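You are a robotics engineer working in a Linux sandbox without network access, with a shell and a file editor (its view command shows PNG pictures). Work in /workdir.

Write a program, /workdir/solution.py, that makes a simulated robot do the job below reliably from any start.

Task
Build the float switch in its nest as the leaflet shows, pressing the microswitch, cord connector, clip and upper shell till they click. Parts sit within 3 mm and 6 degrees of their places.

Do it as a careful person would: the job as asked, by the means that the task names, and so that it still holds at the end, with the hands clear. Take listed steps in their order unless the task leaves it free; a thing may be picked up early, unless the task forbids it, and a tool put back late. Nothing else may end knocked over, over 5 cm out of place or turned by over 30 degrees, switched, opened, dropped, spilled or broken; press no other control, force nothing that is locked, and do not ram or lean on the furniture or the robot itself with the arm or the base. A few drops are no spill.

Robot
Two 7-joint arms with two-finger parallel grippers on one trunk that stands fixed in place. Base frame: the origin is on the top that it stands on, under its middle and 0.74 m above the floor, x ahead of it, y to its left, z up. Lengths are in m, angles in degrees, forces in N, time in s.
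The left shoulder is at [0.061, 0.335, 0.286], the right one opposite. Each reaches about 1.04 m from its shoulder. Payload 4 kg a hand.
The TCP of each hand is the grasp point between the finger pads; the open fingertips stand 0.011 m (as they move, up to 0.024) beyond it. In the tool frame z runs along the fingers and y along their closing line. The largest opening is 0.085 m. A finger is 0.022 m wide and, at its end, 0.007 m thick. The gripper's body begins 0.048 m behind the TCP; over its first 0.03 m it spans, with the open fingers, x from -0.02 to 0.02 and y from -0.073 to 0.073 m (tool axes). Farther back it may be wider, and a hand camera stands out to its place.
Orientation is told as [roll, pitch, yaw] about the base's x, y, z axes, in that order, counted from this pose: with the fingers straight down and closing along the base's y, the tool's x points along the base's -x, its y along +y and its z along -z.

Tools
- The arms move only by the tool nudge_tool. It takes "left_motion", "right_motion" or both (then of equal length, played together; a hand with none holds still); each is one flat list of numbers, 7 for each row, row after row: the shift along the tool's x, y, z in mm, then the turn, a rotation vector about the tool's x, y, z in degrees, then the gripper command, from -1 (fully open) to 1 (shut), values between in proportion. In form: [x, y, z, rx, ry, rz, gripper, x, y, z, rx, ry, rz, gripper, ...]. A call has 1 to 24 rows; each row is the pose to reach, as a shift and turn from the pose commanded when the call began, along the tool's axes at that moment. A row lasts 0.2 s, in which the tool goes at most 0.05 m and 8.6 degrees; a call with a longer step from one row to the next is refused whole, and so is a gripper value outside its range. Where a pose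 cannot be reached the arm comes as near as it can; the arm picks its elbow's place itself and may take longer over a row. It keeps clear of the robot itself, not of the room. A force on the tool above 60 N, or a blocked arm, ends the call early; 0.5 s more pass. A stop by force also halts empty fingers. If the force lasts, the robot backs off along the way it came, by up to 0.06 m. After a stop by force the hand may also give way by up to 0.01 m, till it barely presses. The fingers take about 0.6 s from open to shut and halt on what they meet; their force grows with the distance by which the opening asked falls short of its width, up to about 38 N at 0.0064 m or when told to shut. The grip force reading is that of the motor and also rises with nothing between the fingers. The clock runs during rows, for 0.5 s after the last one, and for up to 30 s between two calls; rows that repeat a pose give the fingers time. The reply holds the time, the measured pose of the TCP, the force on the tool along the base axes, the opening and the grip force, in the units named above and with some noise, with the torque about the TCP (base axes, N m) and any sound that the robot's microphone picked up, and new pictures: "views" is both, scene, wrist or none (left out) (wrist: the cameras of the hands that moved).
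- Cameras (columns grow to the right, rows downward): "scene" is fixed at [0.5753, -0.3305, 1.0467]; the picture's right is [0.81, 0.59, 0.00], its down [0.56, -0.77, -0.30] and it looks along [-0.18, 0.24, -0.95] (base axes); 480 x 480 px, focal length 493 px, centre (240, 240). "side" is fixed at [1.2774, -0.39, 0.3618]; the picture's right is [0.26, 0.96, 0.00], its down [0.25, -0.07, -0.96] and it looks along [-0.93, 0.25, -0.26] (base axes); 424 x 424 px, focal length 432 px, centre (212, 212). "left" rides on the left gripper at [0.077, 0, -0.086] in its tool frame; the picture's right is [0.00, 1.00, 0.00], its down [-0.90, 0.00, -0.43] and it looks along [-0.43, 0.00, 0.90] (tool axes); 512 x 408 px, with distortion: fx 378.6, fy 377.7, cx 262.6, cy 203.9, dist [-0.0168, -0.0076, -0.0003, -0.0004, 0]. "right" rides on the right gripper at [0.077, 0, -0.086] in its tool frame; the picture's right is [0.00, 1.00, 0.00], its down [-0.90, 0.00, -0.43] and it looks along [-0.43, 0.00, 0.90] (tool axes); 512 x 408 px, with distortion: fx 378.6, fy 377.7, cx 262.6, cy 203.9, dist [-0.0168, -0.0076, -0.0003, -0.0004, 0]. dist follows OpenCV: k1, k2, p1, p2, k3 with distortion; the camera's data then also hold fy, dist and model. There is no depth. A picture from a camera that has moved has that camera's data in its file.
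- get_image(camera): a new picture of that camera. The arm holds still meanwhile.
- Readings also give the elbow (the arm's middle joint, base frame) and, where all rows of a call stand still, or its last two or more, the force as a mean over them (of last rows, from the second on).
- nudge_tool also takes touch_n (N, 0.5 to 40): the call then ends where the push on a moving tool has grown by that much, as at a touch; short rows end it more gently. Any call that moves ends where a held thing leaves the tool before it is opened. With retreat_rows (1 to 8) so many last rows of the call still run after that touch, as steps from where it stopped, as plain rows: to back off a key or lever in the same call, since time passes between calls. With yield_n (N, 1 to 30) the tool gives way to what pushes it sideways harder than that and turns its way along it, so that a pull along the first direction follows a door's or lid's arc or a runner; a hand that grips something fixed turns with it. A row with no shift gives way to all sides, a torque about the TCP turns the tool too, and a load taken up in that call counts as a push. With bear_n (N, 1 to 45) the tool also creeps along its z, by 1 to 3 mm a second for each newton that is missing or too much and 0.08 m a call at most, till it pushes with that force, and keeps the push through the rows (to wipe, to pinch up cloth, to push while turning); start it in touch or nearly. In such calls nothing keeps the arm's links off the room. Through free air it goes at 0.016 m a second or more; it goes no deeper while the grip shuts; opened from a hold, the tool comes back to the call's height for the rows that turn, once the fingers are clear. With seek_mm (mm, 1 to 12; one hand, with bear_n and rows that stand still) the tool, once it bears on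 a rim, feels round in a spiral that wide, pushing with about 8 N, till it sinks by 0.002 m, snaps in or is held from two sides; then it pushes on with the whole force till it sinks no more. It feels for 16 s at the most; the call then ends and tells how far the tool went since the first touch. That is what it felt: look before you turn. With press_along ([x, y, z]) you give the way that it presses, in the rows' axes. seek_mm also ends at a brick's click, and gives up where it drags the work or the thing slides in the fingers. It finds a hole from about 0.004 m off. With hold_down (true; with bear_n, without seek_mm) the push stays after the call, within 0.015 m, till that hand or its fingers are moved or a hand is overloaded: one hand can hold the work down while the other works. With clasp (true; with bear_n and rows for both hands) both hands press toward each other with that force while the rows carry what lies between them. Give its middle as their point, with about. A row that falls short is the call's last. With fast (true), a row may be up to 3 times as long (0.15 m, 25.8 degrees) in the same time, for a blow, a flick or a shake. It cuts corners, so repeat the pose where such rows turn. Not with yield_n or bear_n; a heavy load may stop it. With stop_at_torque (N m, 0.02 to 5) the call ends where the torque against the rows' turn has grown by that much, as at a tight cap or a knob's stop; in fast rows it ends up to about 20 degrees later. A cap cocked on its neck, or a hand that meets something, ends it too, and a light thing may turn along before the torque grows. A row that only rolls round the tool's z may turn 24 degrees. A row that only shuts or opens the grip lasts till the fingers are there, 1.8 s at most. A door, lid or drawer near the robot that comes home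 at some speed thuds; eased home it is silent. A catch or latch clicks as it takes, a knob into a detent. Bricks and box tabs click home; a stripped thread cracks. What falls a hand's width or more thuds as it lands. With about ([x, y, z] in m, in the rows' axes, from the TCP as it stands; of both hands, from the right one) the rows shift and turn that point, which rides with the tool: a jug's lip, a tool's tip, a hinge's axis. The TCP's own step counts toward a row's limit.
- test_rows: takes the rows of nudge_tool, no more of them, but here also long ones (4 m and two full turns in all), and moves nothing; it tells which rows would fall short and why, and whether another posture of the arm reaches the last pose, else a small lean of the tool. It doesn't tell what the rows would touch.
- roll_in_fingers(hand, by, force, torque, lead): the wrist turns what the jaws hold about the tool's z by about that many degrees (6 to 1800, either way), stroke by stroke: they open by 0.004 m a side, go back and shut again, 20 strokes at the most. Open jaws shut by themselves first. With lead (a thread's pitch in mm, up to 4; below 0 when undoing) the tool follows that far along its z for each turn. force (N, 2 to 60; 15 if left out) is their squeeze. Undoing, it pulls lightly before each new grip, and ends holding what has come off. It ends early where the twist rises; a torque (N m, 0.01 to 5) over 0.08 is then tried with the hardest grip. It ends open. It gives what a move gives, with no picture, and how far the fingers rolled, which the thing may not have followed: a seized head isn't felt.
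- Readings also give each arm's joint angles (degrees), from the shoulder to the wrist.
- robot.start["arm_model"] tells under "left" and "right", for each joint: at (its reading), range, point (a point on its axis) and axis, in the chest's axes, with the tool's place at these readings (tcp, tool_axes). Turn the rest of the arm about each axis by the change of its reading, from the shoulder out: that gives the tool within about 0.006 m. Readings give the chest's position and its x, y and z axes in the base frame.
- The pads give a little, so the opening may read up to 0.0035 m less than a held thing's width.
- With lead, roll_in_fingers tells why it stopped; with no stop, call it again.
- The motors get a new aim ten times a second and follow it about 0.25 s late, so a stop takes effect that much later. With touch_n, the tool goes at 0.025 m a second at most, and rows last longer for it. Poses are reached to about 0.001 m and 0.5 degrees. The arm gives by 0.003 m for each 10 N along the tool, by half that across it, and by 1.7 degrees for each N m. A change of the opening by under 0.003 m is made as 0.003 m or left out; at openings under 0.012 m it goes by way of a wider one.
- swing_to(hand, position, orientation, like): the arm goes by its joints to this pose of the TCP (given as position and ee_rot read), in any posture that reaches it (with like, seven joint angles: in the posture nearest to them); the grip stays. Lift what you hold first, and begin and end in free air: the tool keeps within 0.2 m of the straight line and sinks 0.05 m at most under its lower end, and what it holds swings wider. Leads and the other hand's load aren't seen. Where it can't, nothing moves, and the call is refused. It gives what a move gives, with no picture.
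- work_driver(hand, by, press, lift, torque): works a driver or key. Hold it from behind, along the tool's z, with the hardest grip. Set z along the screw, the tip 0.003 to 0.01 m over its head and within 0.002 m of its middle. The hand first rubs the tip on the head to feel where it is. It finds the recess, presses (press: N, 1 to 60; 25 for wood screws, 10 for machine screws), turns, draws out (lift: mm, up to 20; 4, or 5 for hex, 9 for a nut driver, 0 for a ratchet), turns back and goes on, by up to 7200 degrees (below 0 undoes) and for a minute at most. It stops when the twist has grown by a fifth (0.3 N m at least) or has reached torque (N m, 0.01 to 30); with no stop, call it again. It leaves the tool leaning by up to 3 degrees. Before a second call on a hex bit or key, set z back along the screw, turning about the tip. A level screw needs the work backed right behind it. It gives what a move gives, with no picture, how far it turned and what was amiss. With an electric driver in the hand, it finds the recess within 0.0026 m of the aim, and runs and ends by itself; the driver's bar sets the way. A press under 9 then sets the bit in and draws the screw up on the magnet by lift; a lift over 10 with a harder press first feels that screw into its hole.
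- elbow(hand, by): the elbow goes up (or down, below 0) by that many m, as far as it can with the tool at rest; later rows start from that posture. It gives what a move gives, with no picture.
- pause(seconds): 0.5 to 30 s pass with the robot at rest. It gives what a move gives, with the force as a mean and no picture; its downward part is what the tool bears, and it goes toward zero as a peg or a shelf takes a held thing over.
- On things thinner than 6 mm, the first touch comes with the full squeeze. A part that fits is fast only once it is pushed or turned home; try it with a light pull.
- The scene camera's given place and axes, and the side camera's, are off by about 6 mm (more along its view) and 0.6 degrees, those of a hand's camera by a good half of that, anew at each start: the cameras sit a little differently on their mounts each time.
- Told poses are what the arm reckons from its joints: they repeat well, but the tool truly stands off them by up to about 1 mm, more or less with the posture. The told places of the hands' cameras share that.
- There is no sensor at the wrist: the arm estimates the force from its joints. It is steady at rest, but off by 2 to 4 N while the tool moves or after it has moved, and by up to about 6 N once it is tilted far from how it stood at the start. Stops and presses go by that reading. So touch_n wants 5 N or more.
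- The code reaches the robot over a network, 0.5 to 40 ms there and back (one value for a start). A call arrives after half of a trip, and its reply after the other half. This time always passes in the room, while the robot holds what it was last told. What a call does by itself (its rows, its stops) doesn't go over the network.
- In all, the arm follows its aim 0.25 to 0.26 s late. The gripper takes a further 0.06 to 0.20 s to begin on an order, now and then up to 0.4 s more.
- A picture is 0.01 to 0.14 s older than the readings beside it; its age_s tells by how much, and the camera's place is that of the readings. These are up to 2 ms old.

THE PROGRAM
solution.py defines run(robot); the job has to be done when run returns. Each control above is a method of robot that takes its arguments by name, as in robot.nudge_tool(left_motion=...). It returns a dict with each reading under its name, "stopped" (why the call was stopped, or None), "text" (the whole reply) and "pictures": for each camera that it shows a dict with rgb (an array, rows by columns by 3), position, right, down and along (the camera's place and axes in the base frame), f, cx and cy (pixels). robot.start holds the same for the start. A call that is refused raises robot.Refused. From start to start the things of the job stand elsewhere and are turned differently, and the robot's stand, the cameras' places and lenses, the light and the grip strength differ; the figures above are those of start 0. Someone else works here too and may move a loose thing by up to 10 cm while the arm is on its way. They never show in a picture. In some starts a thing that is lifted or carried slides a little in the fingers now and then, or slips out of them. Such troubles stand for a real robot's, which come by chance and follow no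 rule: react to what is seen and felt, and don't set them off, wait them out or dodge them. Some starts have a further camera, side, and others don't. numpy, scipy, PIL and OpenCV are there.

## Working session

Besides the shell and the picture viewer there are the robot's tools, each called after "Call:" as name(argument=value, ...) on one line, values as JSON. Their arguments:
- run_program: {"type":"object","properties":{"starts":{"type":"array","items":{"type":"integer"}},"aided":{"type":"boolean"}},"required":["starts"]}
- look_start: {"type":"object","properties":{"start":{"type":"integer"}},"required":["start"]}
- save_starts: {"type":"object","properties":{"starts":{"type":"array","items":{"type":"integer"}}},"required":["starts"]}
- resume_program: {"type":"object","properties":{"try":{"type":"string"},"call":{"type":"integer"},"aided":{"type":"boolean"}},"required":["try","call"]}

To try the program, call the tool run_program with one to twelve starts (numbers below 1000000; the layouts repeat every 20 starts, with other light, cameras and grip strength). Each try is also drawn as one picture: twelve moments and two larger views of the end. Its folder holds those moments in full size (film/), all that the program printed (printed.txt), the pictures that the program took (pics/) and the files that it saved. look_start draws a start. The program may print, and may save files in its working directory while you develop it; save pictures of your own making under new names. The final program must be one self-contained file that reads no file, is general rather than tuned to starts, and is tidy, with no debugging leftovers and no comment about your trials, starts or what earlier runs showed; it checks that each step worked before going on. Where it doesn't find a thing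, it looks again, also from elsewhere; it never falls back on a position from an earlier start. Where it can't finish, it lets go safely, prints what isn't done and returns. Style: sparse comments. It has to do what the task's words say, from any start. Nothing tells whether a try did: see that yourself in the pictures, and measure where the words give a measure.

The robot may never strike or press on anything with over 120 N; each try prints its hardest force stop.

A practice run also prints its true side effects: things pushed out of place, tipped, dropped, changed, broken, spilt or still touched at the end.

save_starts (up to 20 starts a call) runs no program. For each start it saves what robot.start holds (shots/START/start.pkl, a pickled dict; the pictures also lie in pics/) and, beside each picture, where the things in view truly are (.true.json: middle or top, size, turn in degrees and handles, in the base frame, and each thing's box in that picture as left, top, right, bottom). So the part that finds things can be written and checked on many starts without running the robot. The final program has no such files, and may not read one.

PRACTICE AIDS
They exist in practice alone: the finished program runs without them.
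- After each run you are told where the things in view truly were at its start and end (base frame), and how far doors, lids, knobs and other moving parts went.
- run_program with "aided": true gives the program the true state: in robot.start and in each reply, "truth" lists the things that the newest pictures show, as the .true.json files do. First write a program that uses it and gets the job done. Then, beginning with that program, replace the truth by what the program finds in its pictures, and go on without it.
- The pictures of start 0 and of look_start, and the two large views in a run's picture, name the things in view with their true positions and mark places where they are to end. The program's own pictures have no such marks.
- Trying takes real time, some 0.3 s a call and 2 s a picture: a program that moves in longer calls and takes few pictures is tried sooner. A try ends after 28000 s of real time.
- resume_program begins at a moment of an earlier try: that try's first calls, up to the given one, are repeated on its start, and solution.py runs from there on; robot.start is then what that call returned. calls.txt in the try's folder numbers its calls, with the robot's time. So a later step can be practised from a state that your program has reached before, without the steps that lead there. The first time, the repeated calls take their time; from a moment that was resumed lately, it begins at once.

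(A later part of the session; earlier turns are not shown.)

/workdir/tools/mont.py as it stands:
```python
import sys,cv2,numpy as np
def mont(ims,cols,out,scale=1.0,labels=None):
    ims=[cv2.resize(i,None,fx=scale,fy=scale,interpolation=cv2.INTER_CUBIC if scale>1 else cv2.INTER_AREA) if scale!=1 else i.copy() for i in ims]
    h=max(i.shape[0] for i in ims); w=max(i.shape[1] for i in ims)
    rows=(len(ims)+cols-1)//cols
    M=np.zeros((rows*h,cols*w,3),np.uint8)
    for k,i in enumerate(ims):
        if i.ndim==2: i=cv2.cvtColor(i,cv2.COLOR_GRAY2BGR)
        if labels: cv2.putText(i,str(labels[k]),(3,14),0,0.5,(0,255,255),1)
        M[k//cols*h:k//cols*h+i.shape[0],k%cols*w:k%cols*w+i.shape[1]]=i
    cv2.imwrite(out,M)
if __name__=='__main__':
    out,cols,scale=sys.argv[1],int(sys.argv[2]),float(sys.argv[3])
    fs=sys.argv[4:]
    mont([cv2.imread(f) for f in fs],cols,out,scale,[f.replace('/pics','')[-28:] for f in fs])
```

View /workdir/view/a.png

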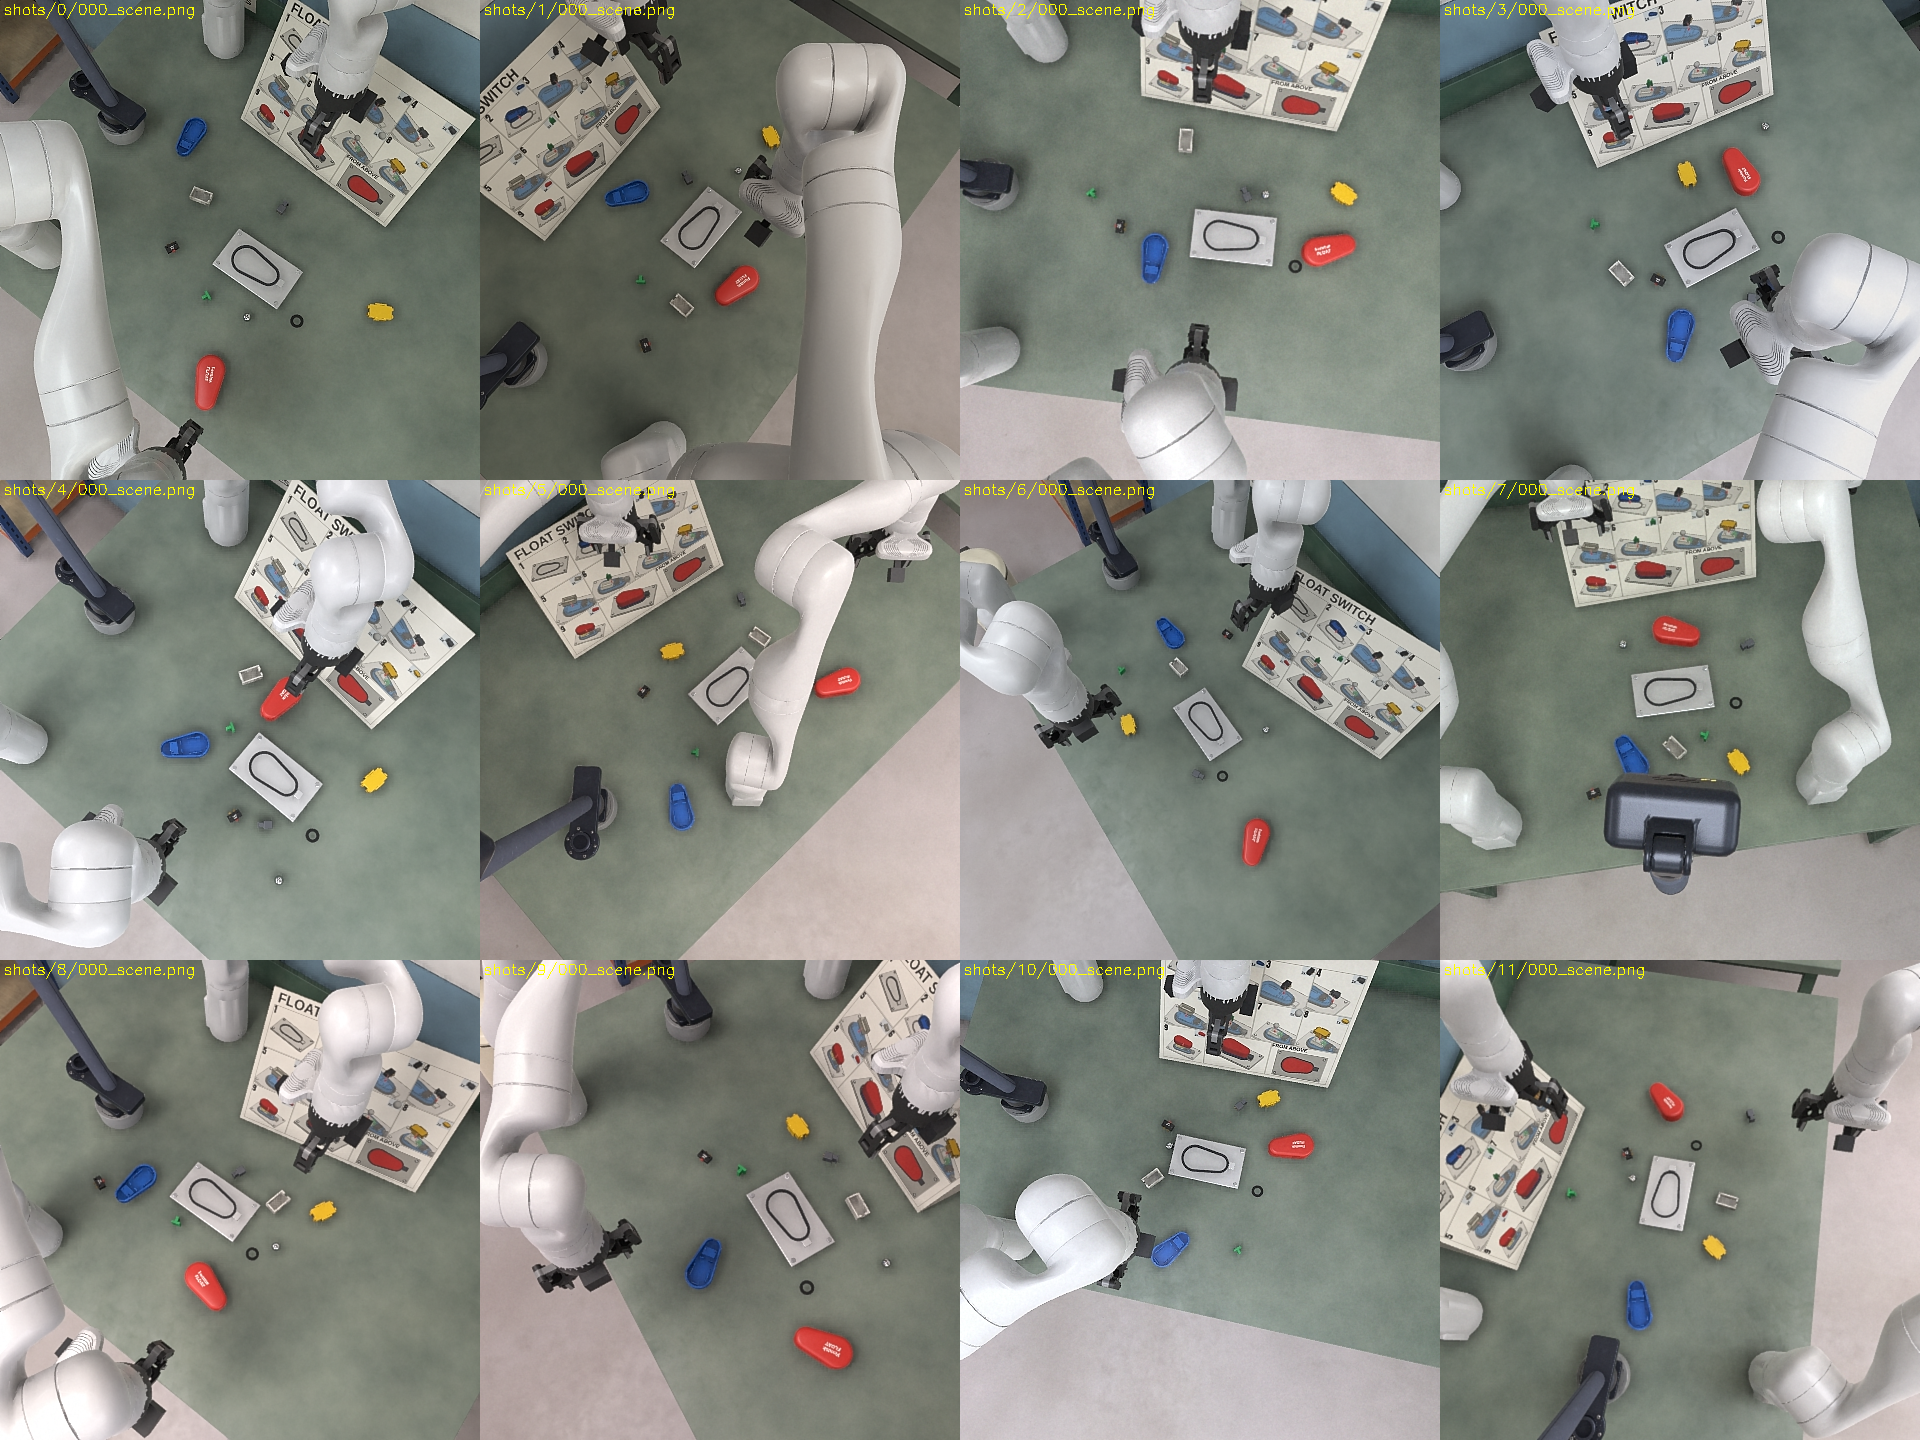

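View /workdir/view/b.png

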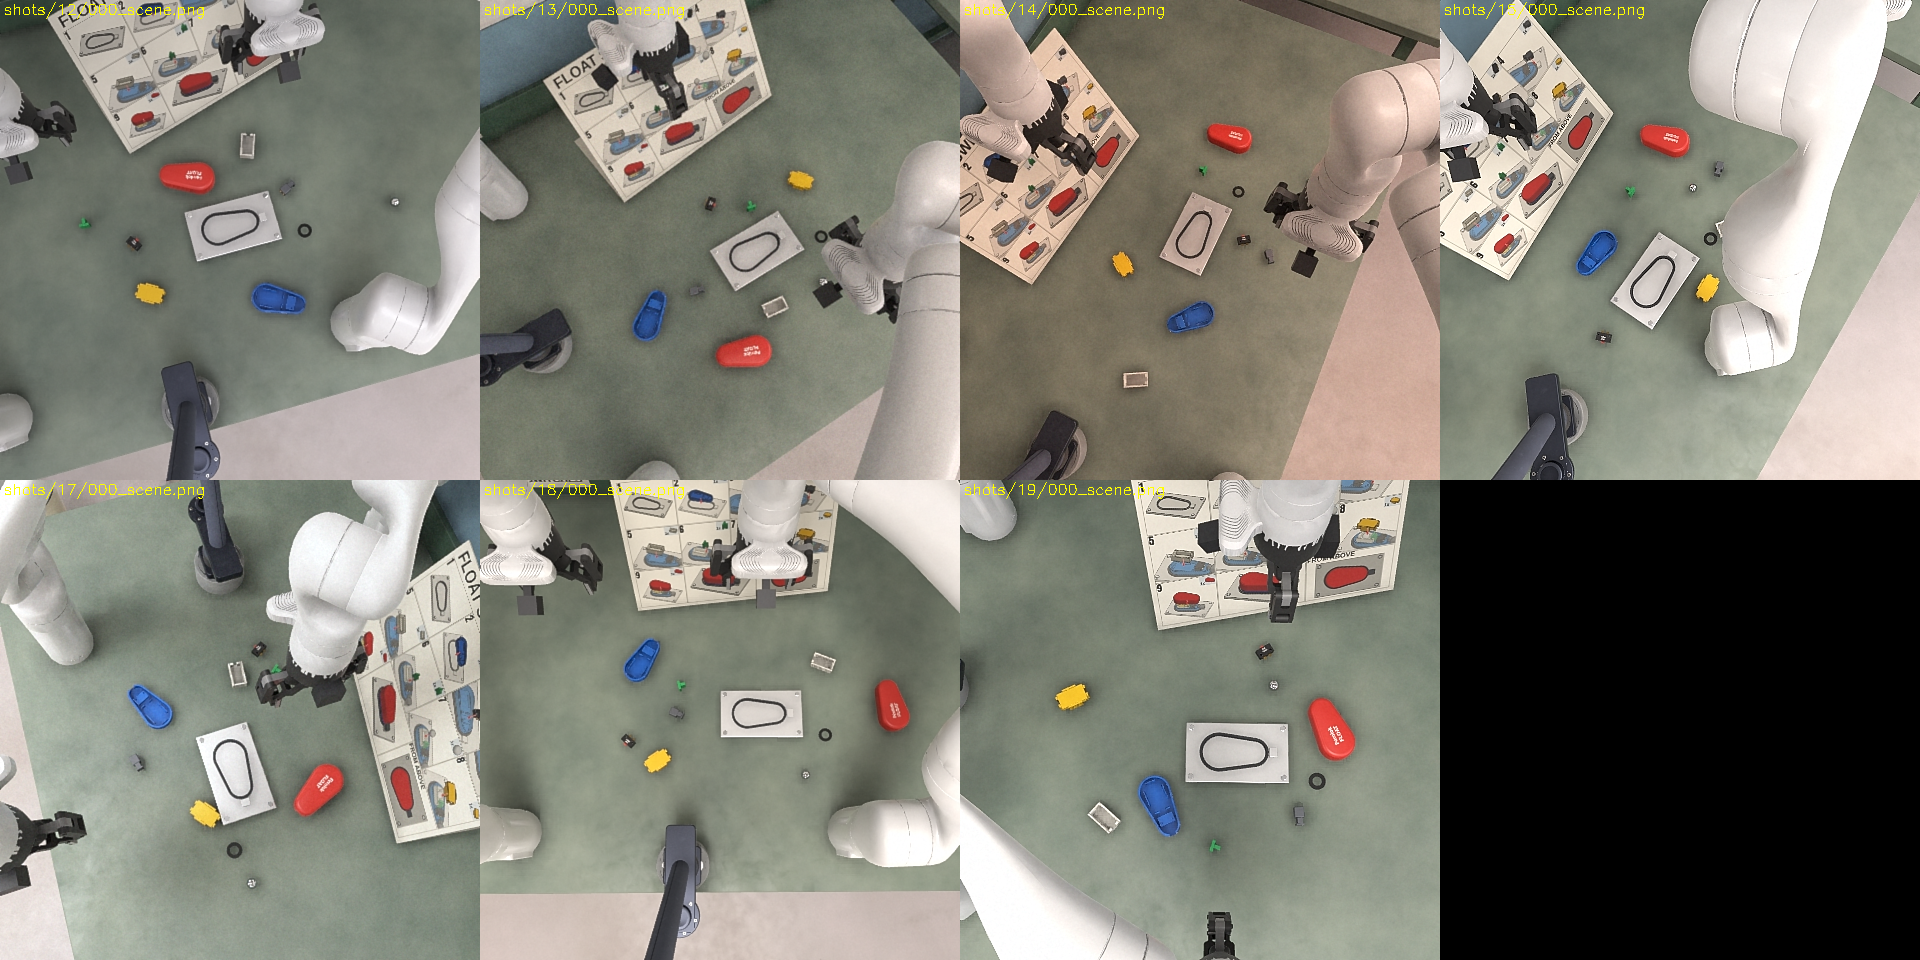

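```bash
cd /workdir; cat > tools/base.py <<'E'
import math, pickle
import numpy as np
import cv2
from scipy.spatial.transform import Rotation as Rot

R0 = np.diag([-1.0, 1.0, -1.0])
def rot_of(rpy):
    return Rot.from_euler('xyz', rpy, degrees=True).as_matrix() @ R0
def rpy_of(R):
    return Rot.from_matrix(R @ R0).as_euler('xyz', degrees=True)
CAM_P = np.array([0.077, 0, -0.086])
CAM_R = np.array([[0, 1, 0], [-0.903, 0, -0.43], [-0.43, 0, 0.903]]).T

class Arm:
    def __init__(s, robot, side):
        s.r, s.side = robot, side
        s.last = robot.start
        s.sync()
        s.g = -1.0
    def read(s, k):
        return np.array(s.last[s.side + '_' + k], float)
    def sync(s):
        s.p = s.read('position'); s.R = rot_of(s.read('ee_rot'))
    def go(s, p=None, R=None, g=None, step=0.045, turn=8.0, hold=0, views=None, **kw):
        p = s.p if p is None else np.array(p, float)
        R = s.R if R is None else R
        if g is not None: s.g = g
        while True:
            d = s.R.T @ (p - s.p)
            rv = Rot.from_matrix(s.R.T @ R).as_rotvec(degrees=True)
            n = max(1, math.ceil(np.linalg.norm(d) / step), math.ceil(np.linalg.norm(rv) / turn))
            m = min(n, 24 - hold)
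            rows = []
            for i in list(range(1, m + 1)) + ([m] * hold if m == n else []):
                rows += list(d * 1000 * i / n) + list(rv * i / n) + [s.g]
            a = {s.side + '_motion': [float(x) for x in rows]}
            if views and m == n: a['views'] = views
            s.last = s.r.nudge_tool(**a, **kw)
            s.p = s.p + s.R @ d * m / n
            s.R = s.R @ Rot.from_rotvec(rv * m / n, degrees=True).as_matrix()
            if s.last['stopped']:
                print('stopped', s.last['stopped']); s.sync(); return s.last
            if m == n: return s.last
def look_pose(target, dist, R):
    along = R @ CAM_R[:, 2]
    return np.array(target) - dist * along - R @ CAM_P
E
cat tools/base.py > solution.py; cat >> solution.py <<'E'

def run(robot):
    L = Arm(robot, 'left'); Rr = Arm(robot, 'right')
    print(robot.start.keys())
    print(robot.start.get('truth'))
    c = np.array([0.433, 0.254, 0.133]); yaw = -5
    Z = Rot.from_euler('z', yaw, degrees=True).as_matrix()
    ex = Z @ [1, 0, 0]; up = Z @ np.array([0, 0.5, 0.866]); 
    R = rot_of([0, -25, 90 + yaw])
    L.go([0.43, 0.0, 0.33])
    L.go(R=R)
    o = L.go(look_pose(c, 0.40, R), views='wrist'); print(o['text'])
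    for v in (0.085, 0.0, -0.085):
        for u in (-0.15, -0.05, 0.05, 0.15):
            o = L.go(look_pose(c + u * ex + v * up + [0, -0.02, 0], 0.17, R), views='wrist', hold=1)
            print(o['left_position'], L.p, o['left_joint angles'])
    L.go(look_pose(c, 0.40, R))
E
```

```text
(no output)
```

Call:
run_program(starts=[0], aided=true)

```text
start 0: the program ran to its end; ended at 25 s after 16 calls; force stops 0; side effects: none; picture: runs/002_start0/film.png
truly, at the start (base frame, m): lower shell middle [0.15, 0.067, 0.009], turned -81.0 degrees; ball cage middle [0.26, -0.038, 0.008], turned 13.0 degrees; striker middle [0.405, -0.215, 0.01], turned -114.0 degrees; steel ball middle [0.501, -0.2, 0.01], turned -26.0 degrees; microswitch middle [0.28, -0.171, 0.005], turned 154.0 degrees; cord connector middle [0.424, 0.046, 0.008], turned -91.0 degrees; cage clip middle [0.721, -0.03, 0.008], turned 28.0 degrees; upper shell middle [0.514, -0.35, 0.014], turned -64.0 degrees; leaflet middle [0.433, 0.254, 0.133], turned -5.0 degrees
truly, at the end (base frame, m): lower shell middle [0.15, 0.067, 0.009], turned -81.0 degrees; ball cage middle [0.26, -0.038, 0.008], turned 13.0 degrees; striker middle [0.405, -0.215, 0.01], turned -114.0 degrees; steel ball middle [0.501, -0.2, 0.01], turned -26.0 degrees; microswitch middle [0.28, -0.171, 0.005], turned 154.0 degrees; cord connector middle [0.424, 0.046, 0.008], turned -91.0 degrees; cage clip middle [0.721, -0.03, 0.008], turned 28.0 degrees; upper shell middle [0.514, -0.35, 0.014], turned -64.0 degrees; leaflet middle [0.433, 0.254, 0.133], turned -5.0 degrees
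.046, 0.008], 'size': [0.03, 0.016, 0.016], 'yaw': -91.0, 'tilt': 0, 'foot_top_z': [0.0, 0.016]}, {'name': 'cage clip', 'centre': [0.721, -0.03, 0.008], 'size': [0.052, 0.033, 0.016], 'yaw': 28.0, 'tilt': 0, 'foot_top_z': [0.0, 0.016]}, {'name': 'upper shell', 'centre': [0.514, -0.35, 0.014], 'size': [0.106, 0.057, 0.028], 'yaw': -64.0, 'tilt': 0, 'foot_top_z': [0.0, 0.029]}, {'name': 'leaflet', 'centre': [0.433, 0.254, 0.133], 'size': [0.42, 0.193, 0.265], 'yaw': -5.0, 'tilt': 0, 'foot_top_z': [0.0, 0.265]}]
time: 4.9
left_position: [0.4158, 0.053, 0.3423]
left_ee_rot: [0.0, -25.0, 84.9]
left_contact_force: [-0.6, 0.1, 0.8]
left_moment: [-0.19, 0.01, -0.09]
left_width: 0.0851
left_grasp_force: 0.2
left_joint angles: [48.1, 31.6, -3.1, 62.5, 19.4, 103.8, 45.8]
left_elbow: [0.2109, 0.1701, 0.6449]
right_position: [0.5528, -0.4727, 0.2638]
right_ee_rot: [-0.1, -0.1, -0.1]
right_contact_force: [0.0, 0.4, 0.0]
right_moment: [-0.06, 0.05, -0.02]
right_width: 0.0851
right_grasp_force: 0.0
right_joint angles: [11.6, 35.3, 50.3, 76.1, -26.7, 80.7, -142.4]
right_elbow: [0.3029, -0.2881, 0.6271]
left joints allow a turn about the tool's z of: [140.0, -270.0]
chest position: [-0.0002, -0.0001, 0.2858]
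chest axes: [[1.0, 0.0, 0.0], [0.0, 1.0, 0.0], [0.0, 0.0, 1.0]]
[0.2847, 0.2648, 0.2687] [0.28509634 0.2645104  0.26944305] [39.3, 2.5, -3.2, 117.5, 20.4, 76.8, 44.9]
[0.3855, 0.2563, 0.269] [0.38471581 0.25579482 0.26944305] [35.9, 13.3, 3.7, 104.5, 22.1, 75.6, 54.8]
[0.4846, 0.2473, 0.2688] [0.48433528 0.24707925 0.26944305] [30.6, 24.5, 5.1, 87.9, 21.8, 78.1, 62.7]
[0.5844, 0.239, 0.269] [0.58395475 0.23836367 0.26944305] [26.0, 36.9, 5.3, 66.5, 21.0, 84.7, 70.0]
[0.2814, 0.2228, 0.1958] [0.28139222 0.22217212 0.19583305] [47.0, 12.8, -1.8, 121.6, 20.3, 65.0, 34.5]
[0.3816, 0.2143, 0.1952] [0.38101169 0.21345655 0.19583305] [40.7, 21.6, 3.1, 108.2, 21.7, 66.1, 45.7]
[0.4808, 0.2055, 0.1952] [0.48063116 0.20474097 0.19583305] [34.4, 31.2, 3.9, 91.5, 21.8, 70.3, 54.5]
[0.5805, 0.1962, 0.196] [0.58025063 0.1960254  0.19583305] [29.4, 42.3, 3.9, 70.2, 21.2, 78.0, 62.4]
[0.2777, 0.1805, 0.1217] [0.2776881  0.17983385 0.12222305] [53.5, 25.2, 0.0, 122.2, 20.5, 53.8, 26.3]
[0.3777, 0.1718, 0.122] [0.37730757 0.17111827 0.12222305] [45.4, 31.6, 3.1, 108.7, 21.5, 57.6, 38.1]
[0.4772, 0.1628, 0.1216] [0.47692704 0.1624027  0.12222305] [38.3, 39.6, 3.3, 91.9, 21.7, 63.7, 47.3]
[0.5767, 0.1535, 0.1214] [0.57654651 0.15368712 0.12222305] [32.7, 49.4, 3.0, 70.7, 21.3, 72.6, 55.8]
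```

```bash
cd /workdir; ls runs/002_start0 runs/002_start0/pics; cat runs/002_start0/calls.txt | cut -c1-150; python3 - <<'E'
import cv2,glob,sys
sys.path.insert(0,'tools')
from mont import mont
fs=sorted(glob.glob('runs/002_start0/pics/*left.png'))
print(fs)
ims=[cv2.rotate(cv2.imread(f),cv2.ROTATE_180) for f in fs]
mont(ims[-12:],4,'view/a.png')
mont(ims[-13:-12],1,'view/b.png',2.5)
E
```

```text
runs/002_start0:
calls.txt
film
film.png
pics
printed.txt
solution.py

runs/002_start0/pics:
000_left.json
000_left.png
000_right.json
000_right.png
000_scene.json
000_scene.png
000_side.json
000_side.png
003_left.json
003_left.png
004_left.json
004_left.png
006_left.json
006_left.png
007_left.json
007_left.png
008_left.json
008_left.png
009_left.json
009_left.png
011_left.json
011_left.png
012_left.json
012_left.png
013_left.json
013_left.png
014_left.json
014_left.png
016_left.json
016_left.png
017_left.json
017_left.png
018_left.json
018_left.png
1 1.1 s nudge_tool
2 4.0 s nudge_tool
3 4.9 s nudge_tool
4 6.8 s nudge_tool
5 8.1 s nudge_tool
6 9.4 s nudge_tool
7 10.7 s nudge_tool
8 12.8 s nudge_tool
9 14.2 s nudge_tool
10 15.5 s nudge_tool
11 16.8 s nudge_tool
12 18.9 s nudge_tool
13 20.2 s nudge_tool
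14 21.5 s nudge_tool
15 22.8 s nudge_tool
16 25.5 s nudge_tool
['runs/002_start0/pics/000_left.png', 'runs/002_start0/pics/003_left.png', 'runs/002_start0/pics/004_left.png', 'runs/002_start0/pics/006_left.png', 'runs/002_start0/pics/007_left.png', 'runs/002_start0/pics/008_left.png', 'runs/002_start0/pics/009_left.png', 'runs/002_start0/pics/011_left.png', 'runs/002_start0/pics/012_left.png', 'runs/002_start0/pics/013_left.png', 'runs/002_start0/pics/014_left.png', 'runs/002_start0/pics/016_left.png', 'runs/002_start0/pics/017_left.png', 'runs/002_start0/pics/018_left.png']
```

View /workdir/view/a.png

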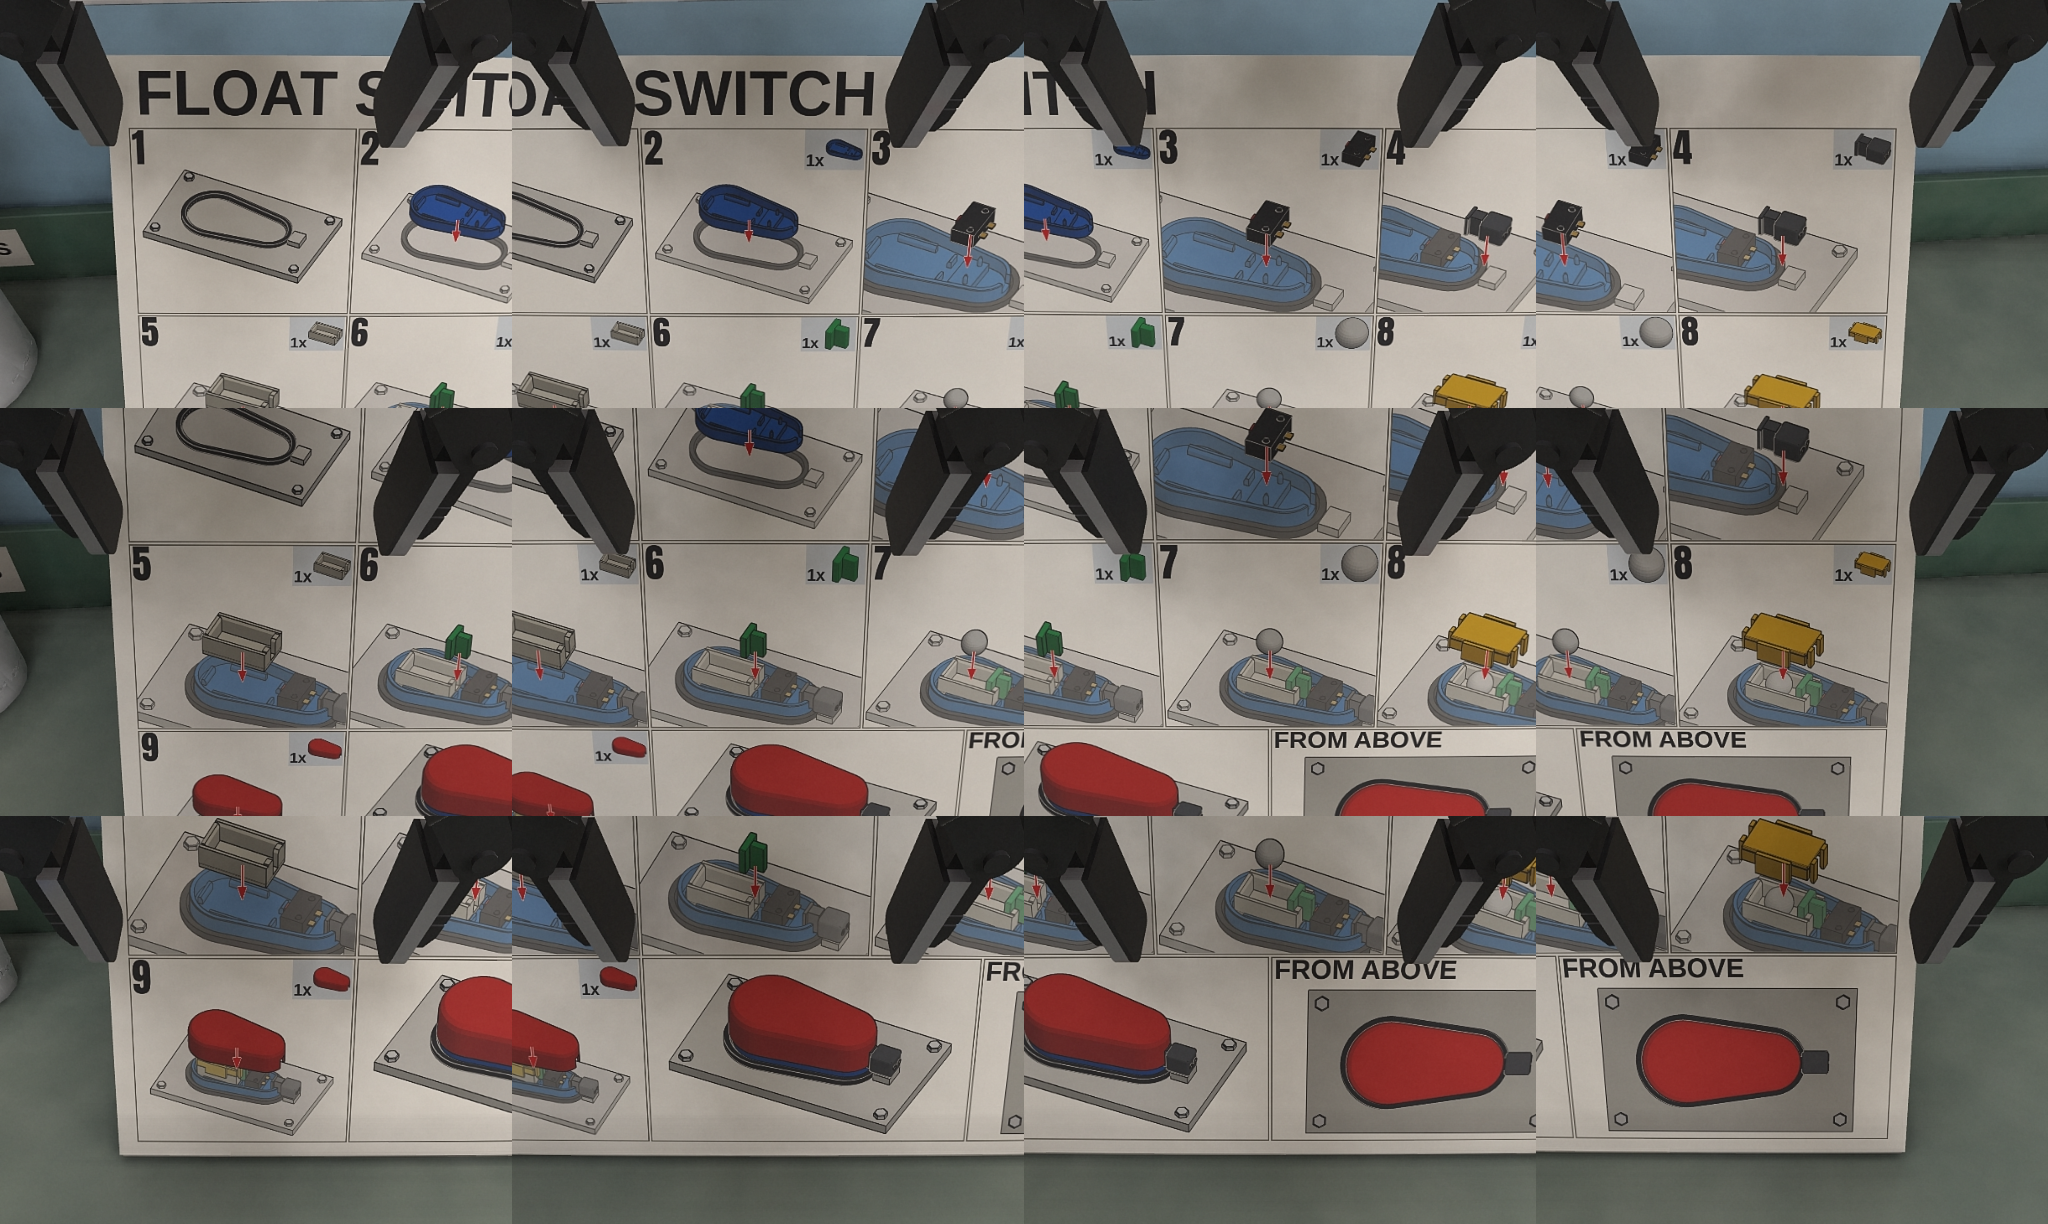

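View /workdir/view/b.png

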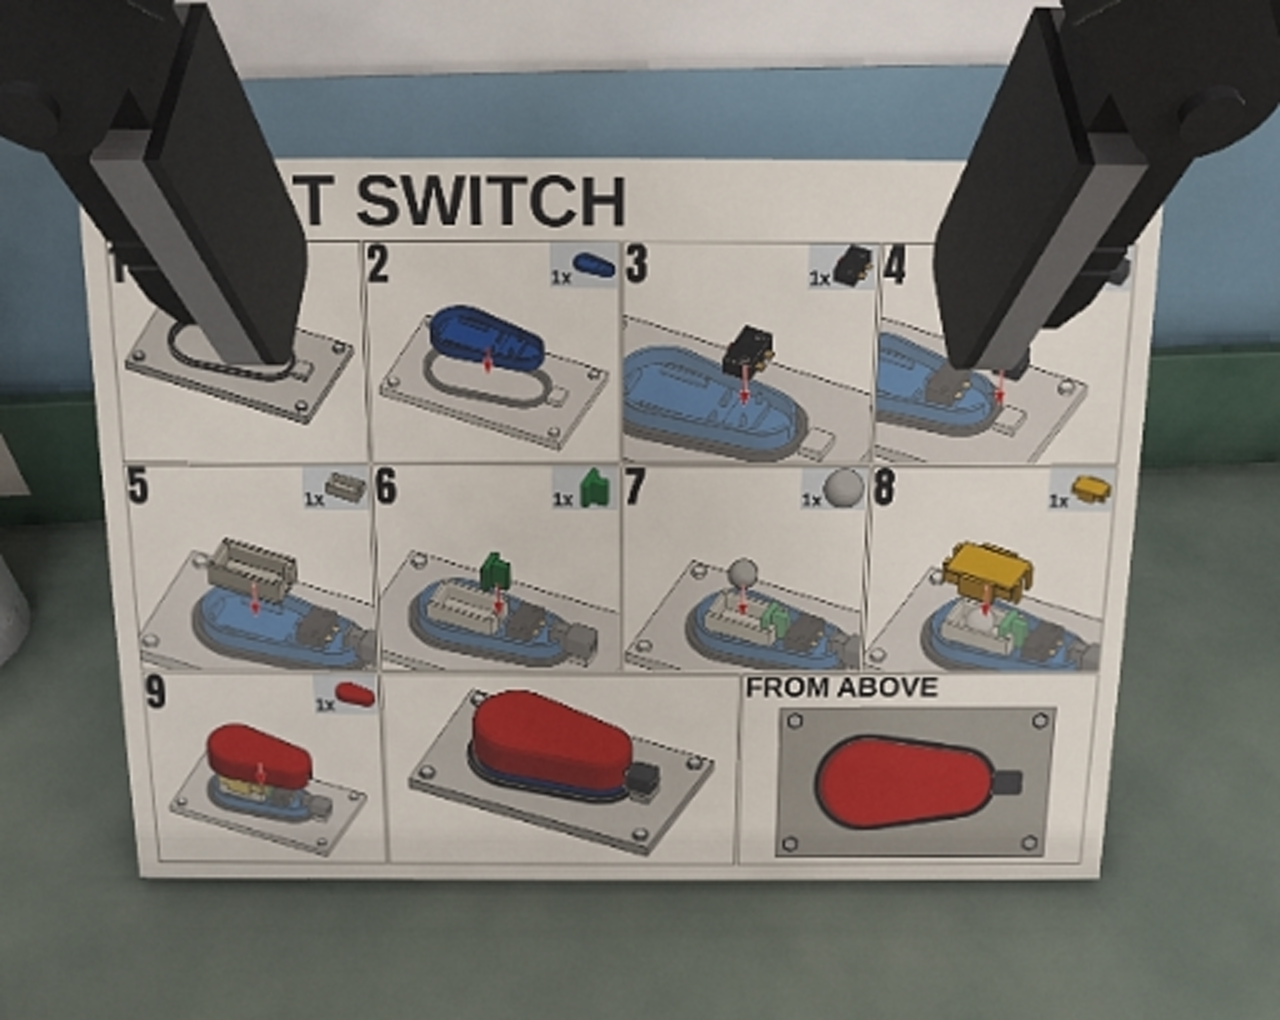

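```bash
cd /workdir; python3 - <<'E'
import cv2,glob,sys
sys.path.insert(0,'tools')
from mont import mont
import numpy as np
A=cv2.imread('view/a.png')
g=lambda im:(255*(im/255.)**0.6).astype(np.uint8)
crops=[A[180:315,1150:1340],A[180:315,1670:1860],A[816:951,160:350],A[816:951,660:850],A[816:951,1190:1380],A[816:951,1690:1880]]
mont([g(c) for c in crops],3,'view/b.png',3.4)
E
```

```text
(no output)
```

View /workdir/view/b.png

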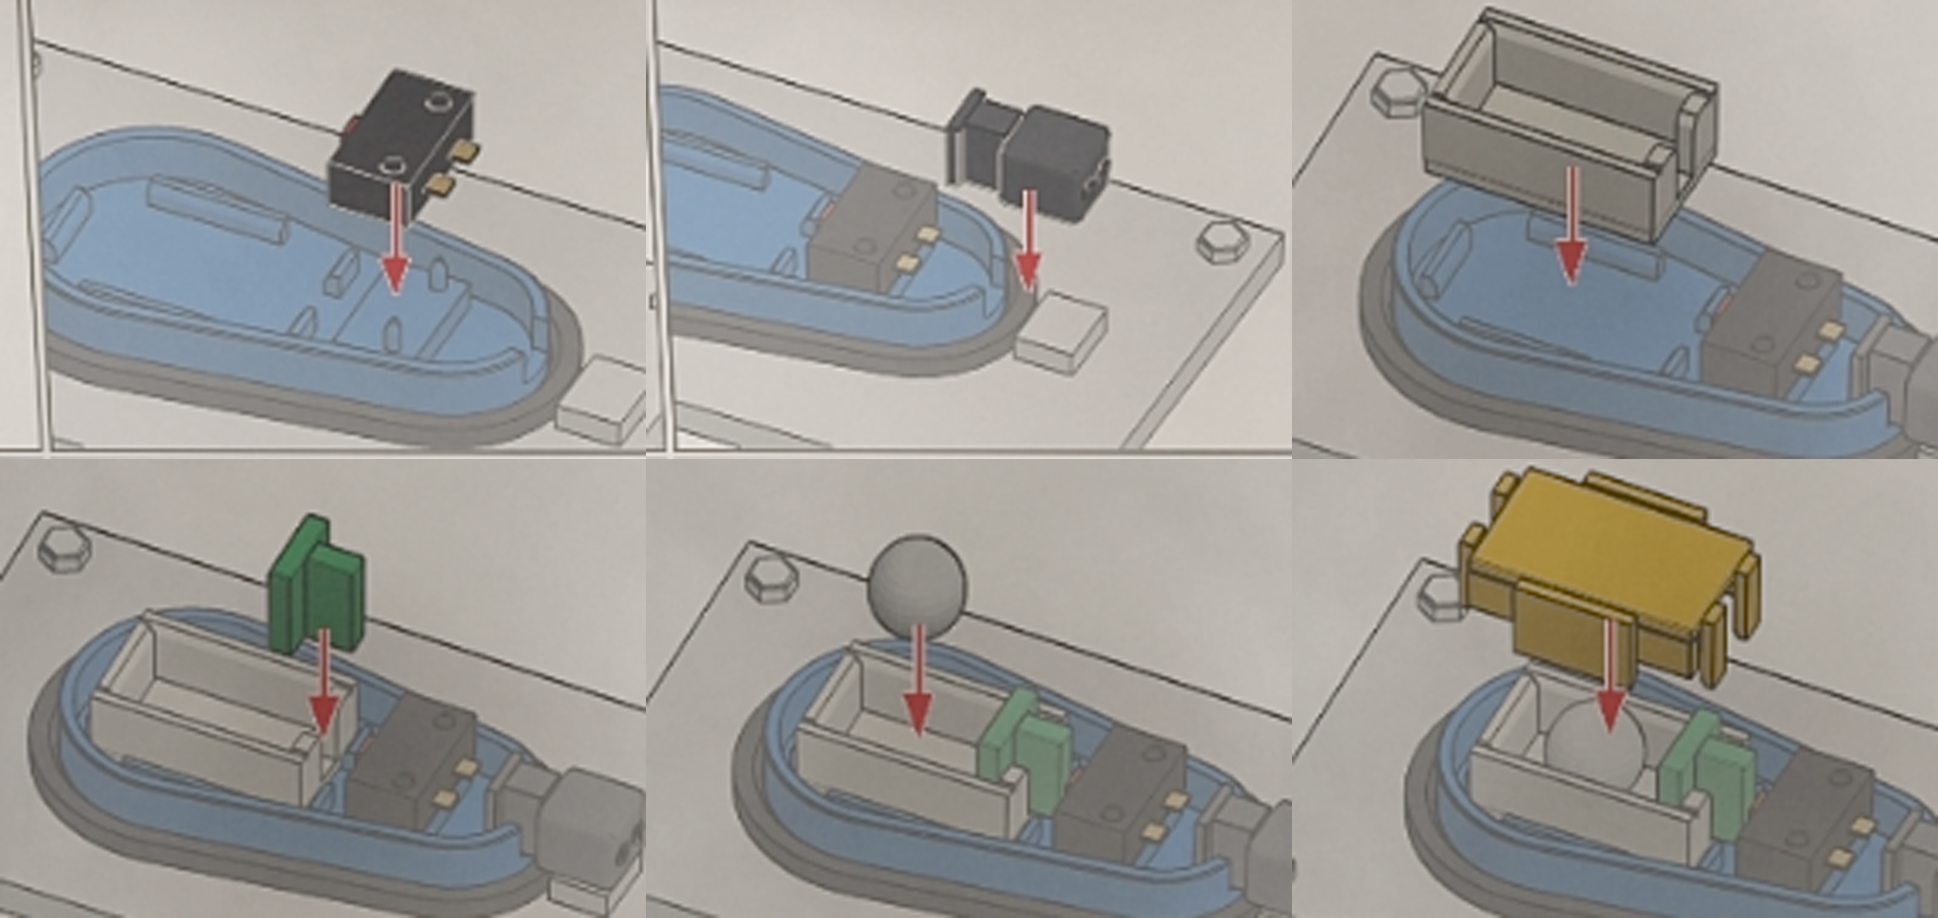

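```bash
cd /workdir; cat tools/base.py > solution.py; cat >> solution.py <<'E'

def run(robot):
    L = Arm(robot, 'left'); A = Arm(robot, 'right')
    T = {t['name']: t for t in robot.start['truth']}
    L.go([0.25, 0.25, 0.42]); L.go([0.2, 0.4, 0.42])
    T['nest'] = dict(centre=[0.45, -0.095, 0.008], yaw=0)
    log = []
    def shot(name, c, dist, R):
        p = look_pose(c, dist, R)
        o = A.go(p, R, views='wrist', hold=2)
        print(name, np.round(A.p, 4), o['right_position'], o['right_ee_rot'], o['right_joint angles'])
        log.append((name, {k: v for k, v in o.items()}))
    for name in ['upper shell', 'steel ball', 'striker', 'microswitch', 'ball cage', 'lower shell', 'cord connector', 'nest', 'cage clip']:
        c = np.array(T[name]['centre'])
        A.go([A.p[0], A.p[1], 0.15], rot_of([0, 0, rpy_of(A.R)[2]]))
        big = name in ('upper shell', 'lower shell', 'nest')
        A.go([c[0], c[1], 0.15])
        yaws = [-10, 80, 170, 260] if len(log) % 2 == 0 else [260, 170, 80, -10]
        for y in yaws:
            R = rot_of([0, 0, y])
            A.go([c[0], c[1], 0.09], R)
            shot(name, c + R @ [-0.005, 0, 0], 0.21 if name == 'nest' else 0.15 if big else 0.135, R)
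        R = rot_of([0, 25.5, yaws[-1]])
        A.go([c[0], c[1], 0.09])
        shot(name, c, 0.21 if name == 'nest' else 0.15 if big else 0.13, R)
    pickle.dump(log, open('log.pkl', 'wb'))
E
```

```text
(no output)
```

Call:
run_program(starts=[0], aided=true)

```text
start 0: the program ran to its end; ended at 188 s after 110 calls; force stops 0; side effects: none; picture: runs/003_start0/film.png
truly, at the start (base frame, m): lower shell middle [0.15, 0.067, 0.009], turned -81.0 degrees; ball cage middle [0.26, -0.038, 0.008], turned 13.0 degrees; striker middle [0.405, -0.215, 0.01], turned -114.0 degrees; steel ball middle [0.501, -0.2, 0.01], turned -26.0 degrees; microswitch middle [0.28, -0.171, 0.005], turned 154.0 degrees; cord connector middle [0.424, 0.046, 0.008], turned -91.0 degrees; cage clip middle [0.721, -0.03, 0.008], turned 28.0 degrees; upper shell middle [0.514, -0.35, 0.014], turned -64.0 degrees; leaflet middle [0.433, 0.254, 0.133], turned -5.0 degrees
truly, at the end (base frame, m): lower shell middle [0.15, 0.067, 0.009], turned -81.0 degrees; ball cage middle [0.26, -0.038, 0.008], turned 13.0 degrees; striker middle [0.405, -0.215, 0.01], turned -114.0 degrees; steel ball middle [0.501, -0.2, 0.01], turned -26.0 degrees; microswitch middle [0.28, -0.171, 0.005], turned 154.0 degrees; cord connector middle [0.424, 0.046, 0.008], turned -91.0 degrees; cage clip middle [0.721, -0.03, 0.008], turned 28.0 degrees; upper shell middle [0.514, -0.35, 0.014], turned -64.0 degrees; leaflet middle [0.433, 0.254, 0.133], turned -5.0 degrees
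 130.0]
lower shell [0.147  0.0498 0.0585] [0.1576, 0.0233, 0.1944] [0.1, 0.0, -99.8] [126.2, 29.0, 73.7, 112.4, -31.4, 62.7, 41.1]
lower shell [0.1328 0.07   0.0585] [0.1432, 0.0441, 0.1942] [-0.2, 0.0, 170.3] [130.7, 41.1, 86.9, 109.8, -43.5, 73.2, -39.2]
lower shell [0.153  0.0842 0.0585] [0.1639, 0.0581, 0.1937] [-0.1, 0.0, 80.1] [125.7, 42.2, 84.4, 106.4, -44.0, 74.1, -128.4]
lower shell [0.1672 0.064  0.0585] [0.1768, 0.0582, 0.1797] [0.1, -0.2, 32.0] [122.6, 42.3, 81.3, 107.3, -44.7, 71.4, -174.9]
lower shell [0.1821 0.0613 0.0483] [0.1896, 0.0659, 0.1692] [0.2, 25.7, 31.9] [95.9, 51.9, 65.4, 85.6, -45.5, 99.3, -173.5]
cord connector [0.4476 0.0418 0.0439] [0.2198, 0.0869, 0.165] [0.0, -0.1, 32.0] [111.8, 43.8, 72.3, 100.7, -44.5, 70.0, -175.0]
cord connector [0.4282 0.0696 0.0439] [0.1871, 0.094, 0.1652] [-0.1, -0.1, 122.1] [106.8, 33.4, 51.2, 101.0, -29.7, 60.0, -102.9]
cord connector [0.4004 0.0502 0.0439] [0.1787, 0.0613, 0.1651] [-0.1, 0.2, -148.2] [94.0, 24.3, 28.8, 107.0, -14.5, 52.1, -26.6]
cord connector [0.4198 0.0224 0.0439] [0.212, 0.0535, 0.1649] [0.2, 0.1, -58.2] [74.4, 23.3, 8.4, 105.8, -4.2, 51.0, 57.8]
cord connector [0.4183 0.0139 0.0272] [0.217, 0.0466, 0.1481] [0.1, 25.7, -58.1] [37.4, 22.8, -14.8, 120.4, -34.9, 33.7, 99.9]
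nest [ 0.4514 -0.0868  0.1116] [0.3087, -0.0065, 0.2321] [0.3, 0.1, -58.3] [61.6, 17.6, 12.2, 100.2, -4.1, 62.4, 73.7]
nest [ 0.4582 -0.0964  0.1116] [0.3199, -0.0094, 0.2324] [-0.1, 0.1, -148.2] [74.3, 19.6, 31.8, 99.7, -11.3, 63.8, -7.2]
nest [ 0.4486 -0.1032  0.1116] [0.3174, -0.0212, 0.2327] [-0.1, -0.3, 122.1] [88.4, 21.9, 52.8, 102.0, -19.4, 65.5, -87.3]
nest [ 0.4418 -0.0936  0.1116] [0.3061, -0.018, 0.2326] [0.0, -0.2, 32.0] [103.3, 32.9, 79.6, 103.2, -33.9, 73.1, -162.8]
nest [ 0.4821 -0.1007  0.1073] [0.341, 0.0041, 0.2277] [-0.1, 25.6, 31.8] [74.2, 50.1, 62.4, 70.9, -36.3, 107.4, -164.1]
cage clip [ 0.7446 -0.0342  0.0439] [0.4641, 0.1833, 0.165] [0.1, -0.5, 32.0] [74.0, 72.4, 92.6, 48.0, -78.6, 103.1, -172.2]
cage clip [ 0.7252 -0.0064  0.0439] [0.4308, 0.1907, 0.1644] [-0.4, 0.1, 121.9] [78.8, 69.3, 86.0, 52.8, -70.9, 98.9, -83.2]
cage clip [ 0.6974 -0.0258  0.0439] [0.4236, 0.1574, 0.1647] [-0.2, 0.3, -147.7] [81.3, 64.2, 79.5, 63.0, -62.6, 92.7, 12.3]
cage clip [ 0.7168 -0.0536  0.0439] [0.4566, 0.1503, 0.1648] [0.2, 0.3, -58.2] [74.2, 60.4, 66.8, 58.1, -53.4, 88.2, 98.9]
cage clip [ 0.7153 -0.0621  0.0272] [0.4615, 0.1433, 0.1477] [0.1, 25.6, -57.8] [61.7, 56.5, 54.7, 69.9, -68.3, 85.6, 117.1]
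```

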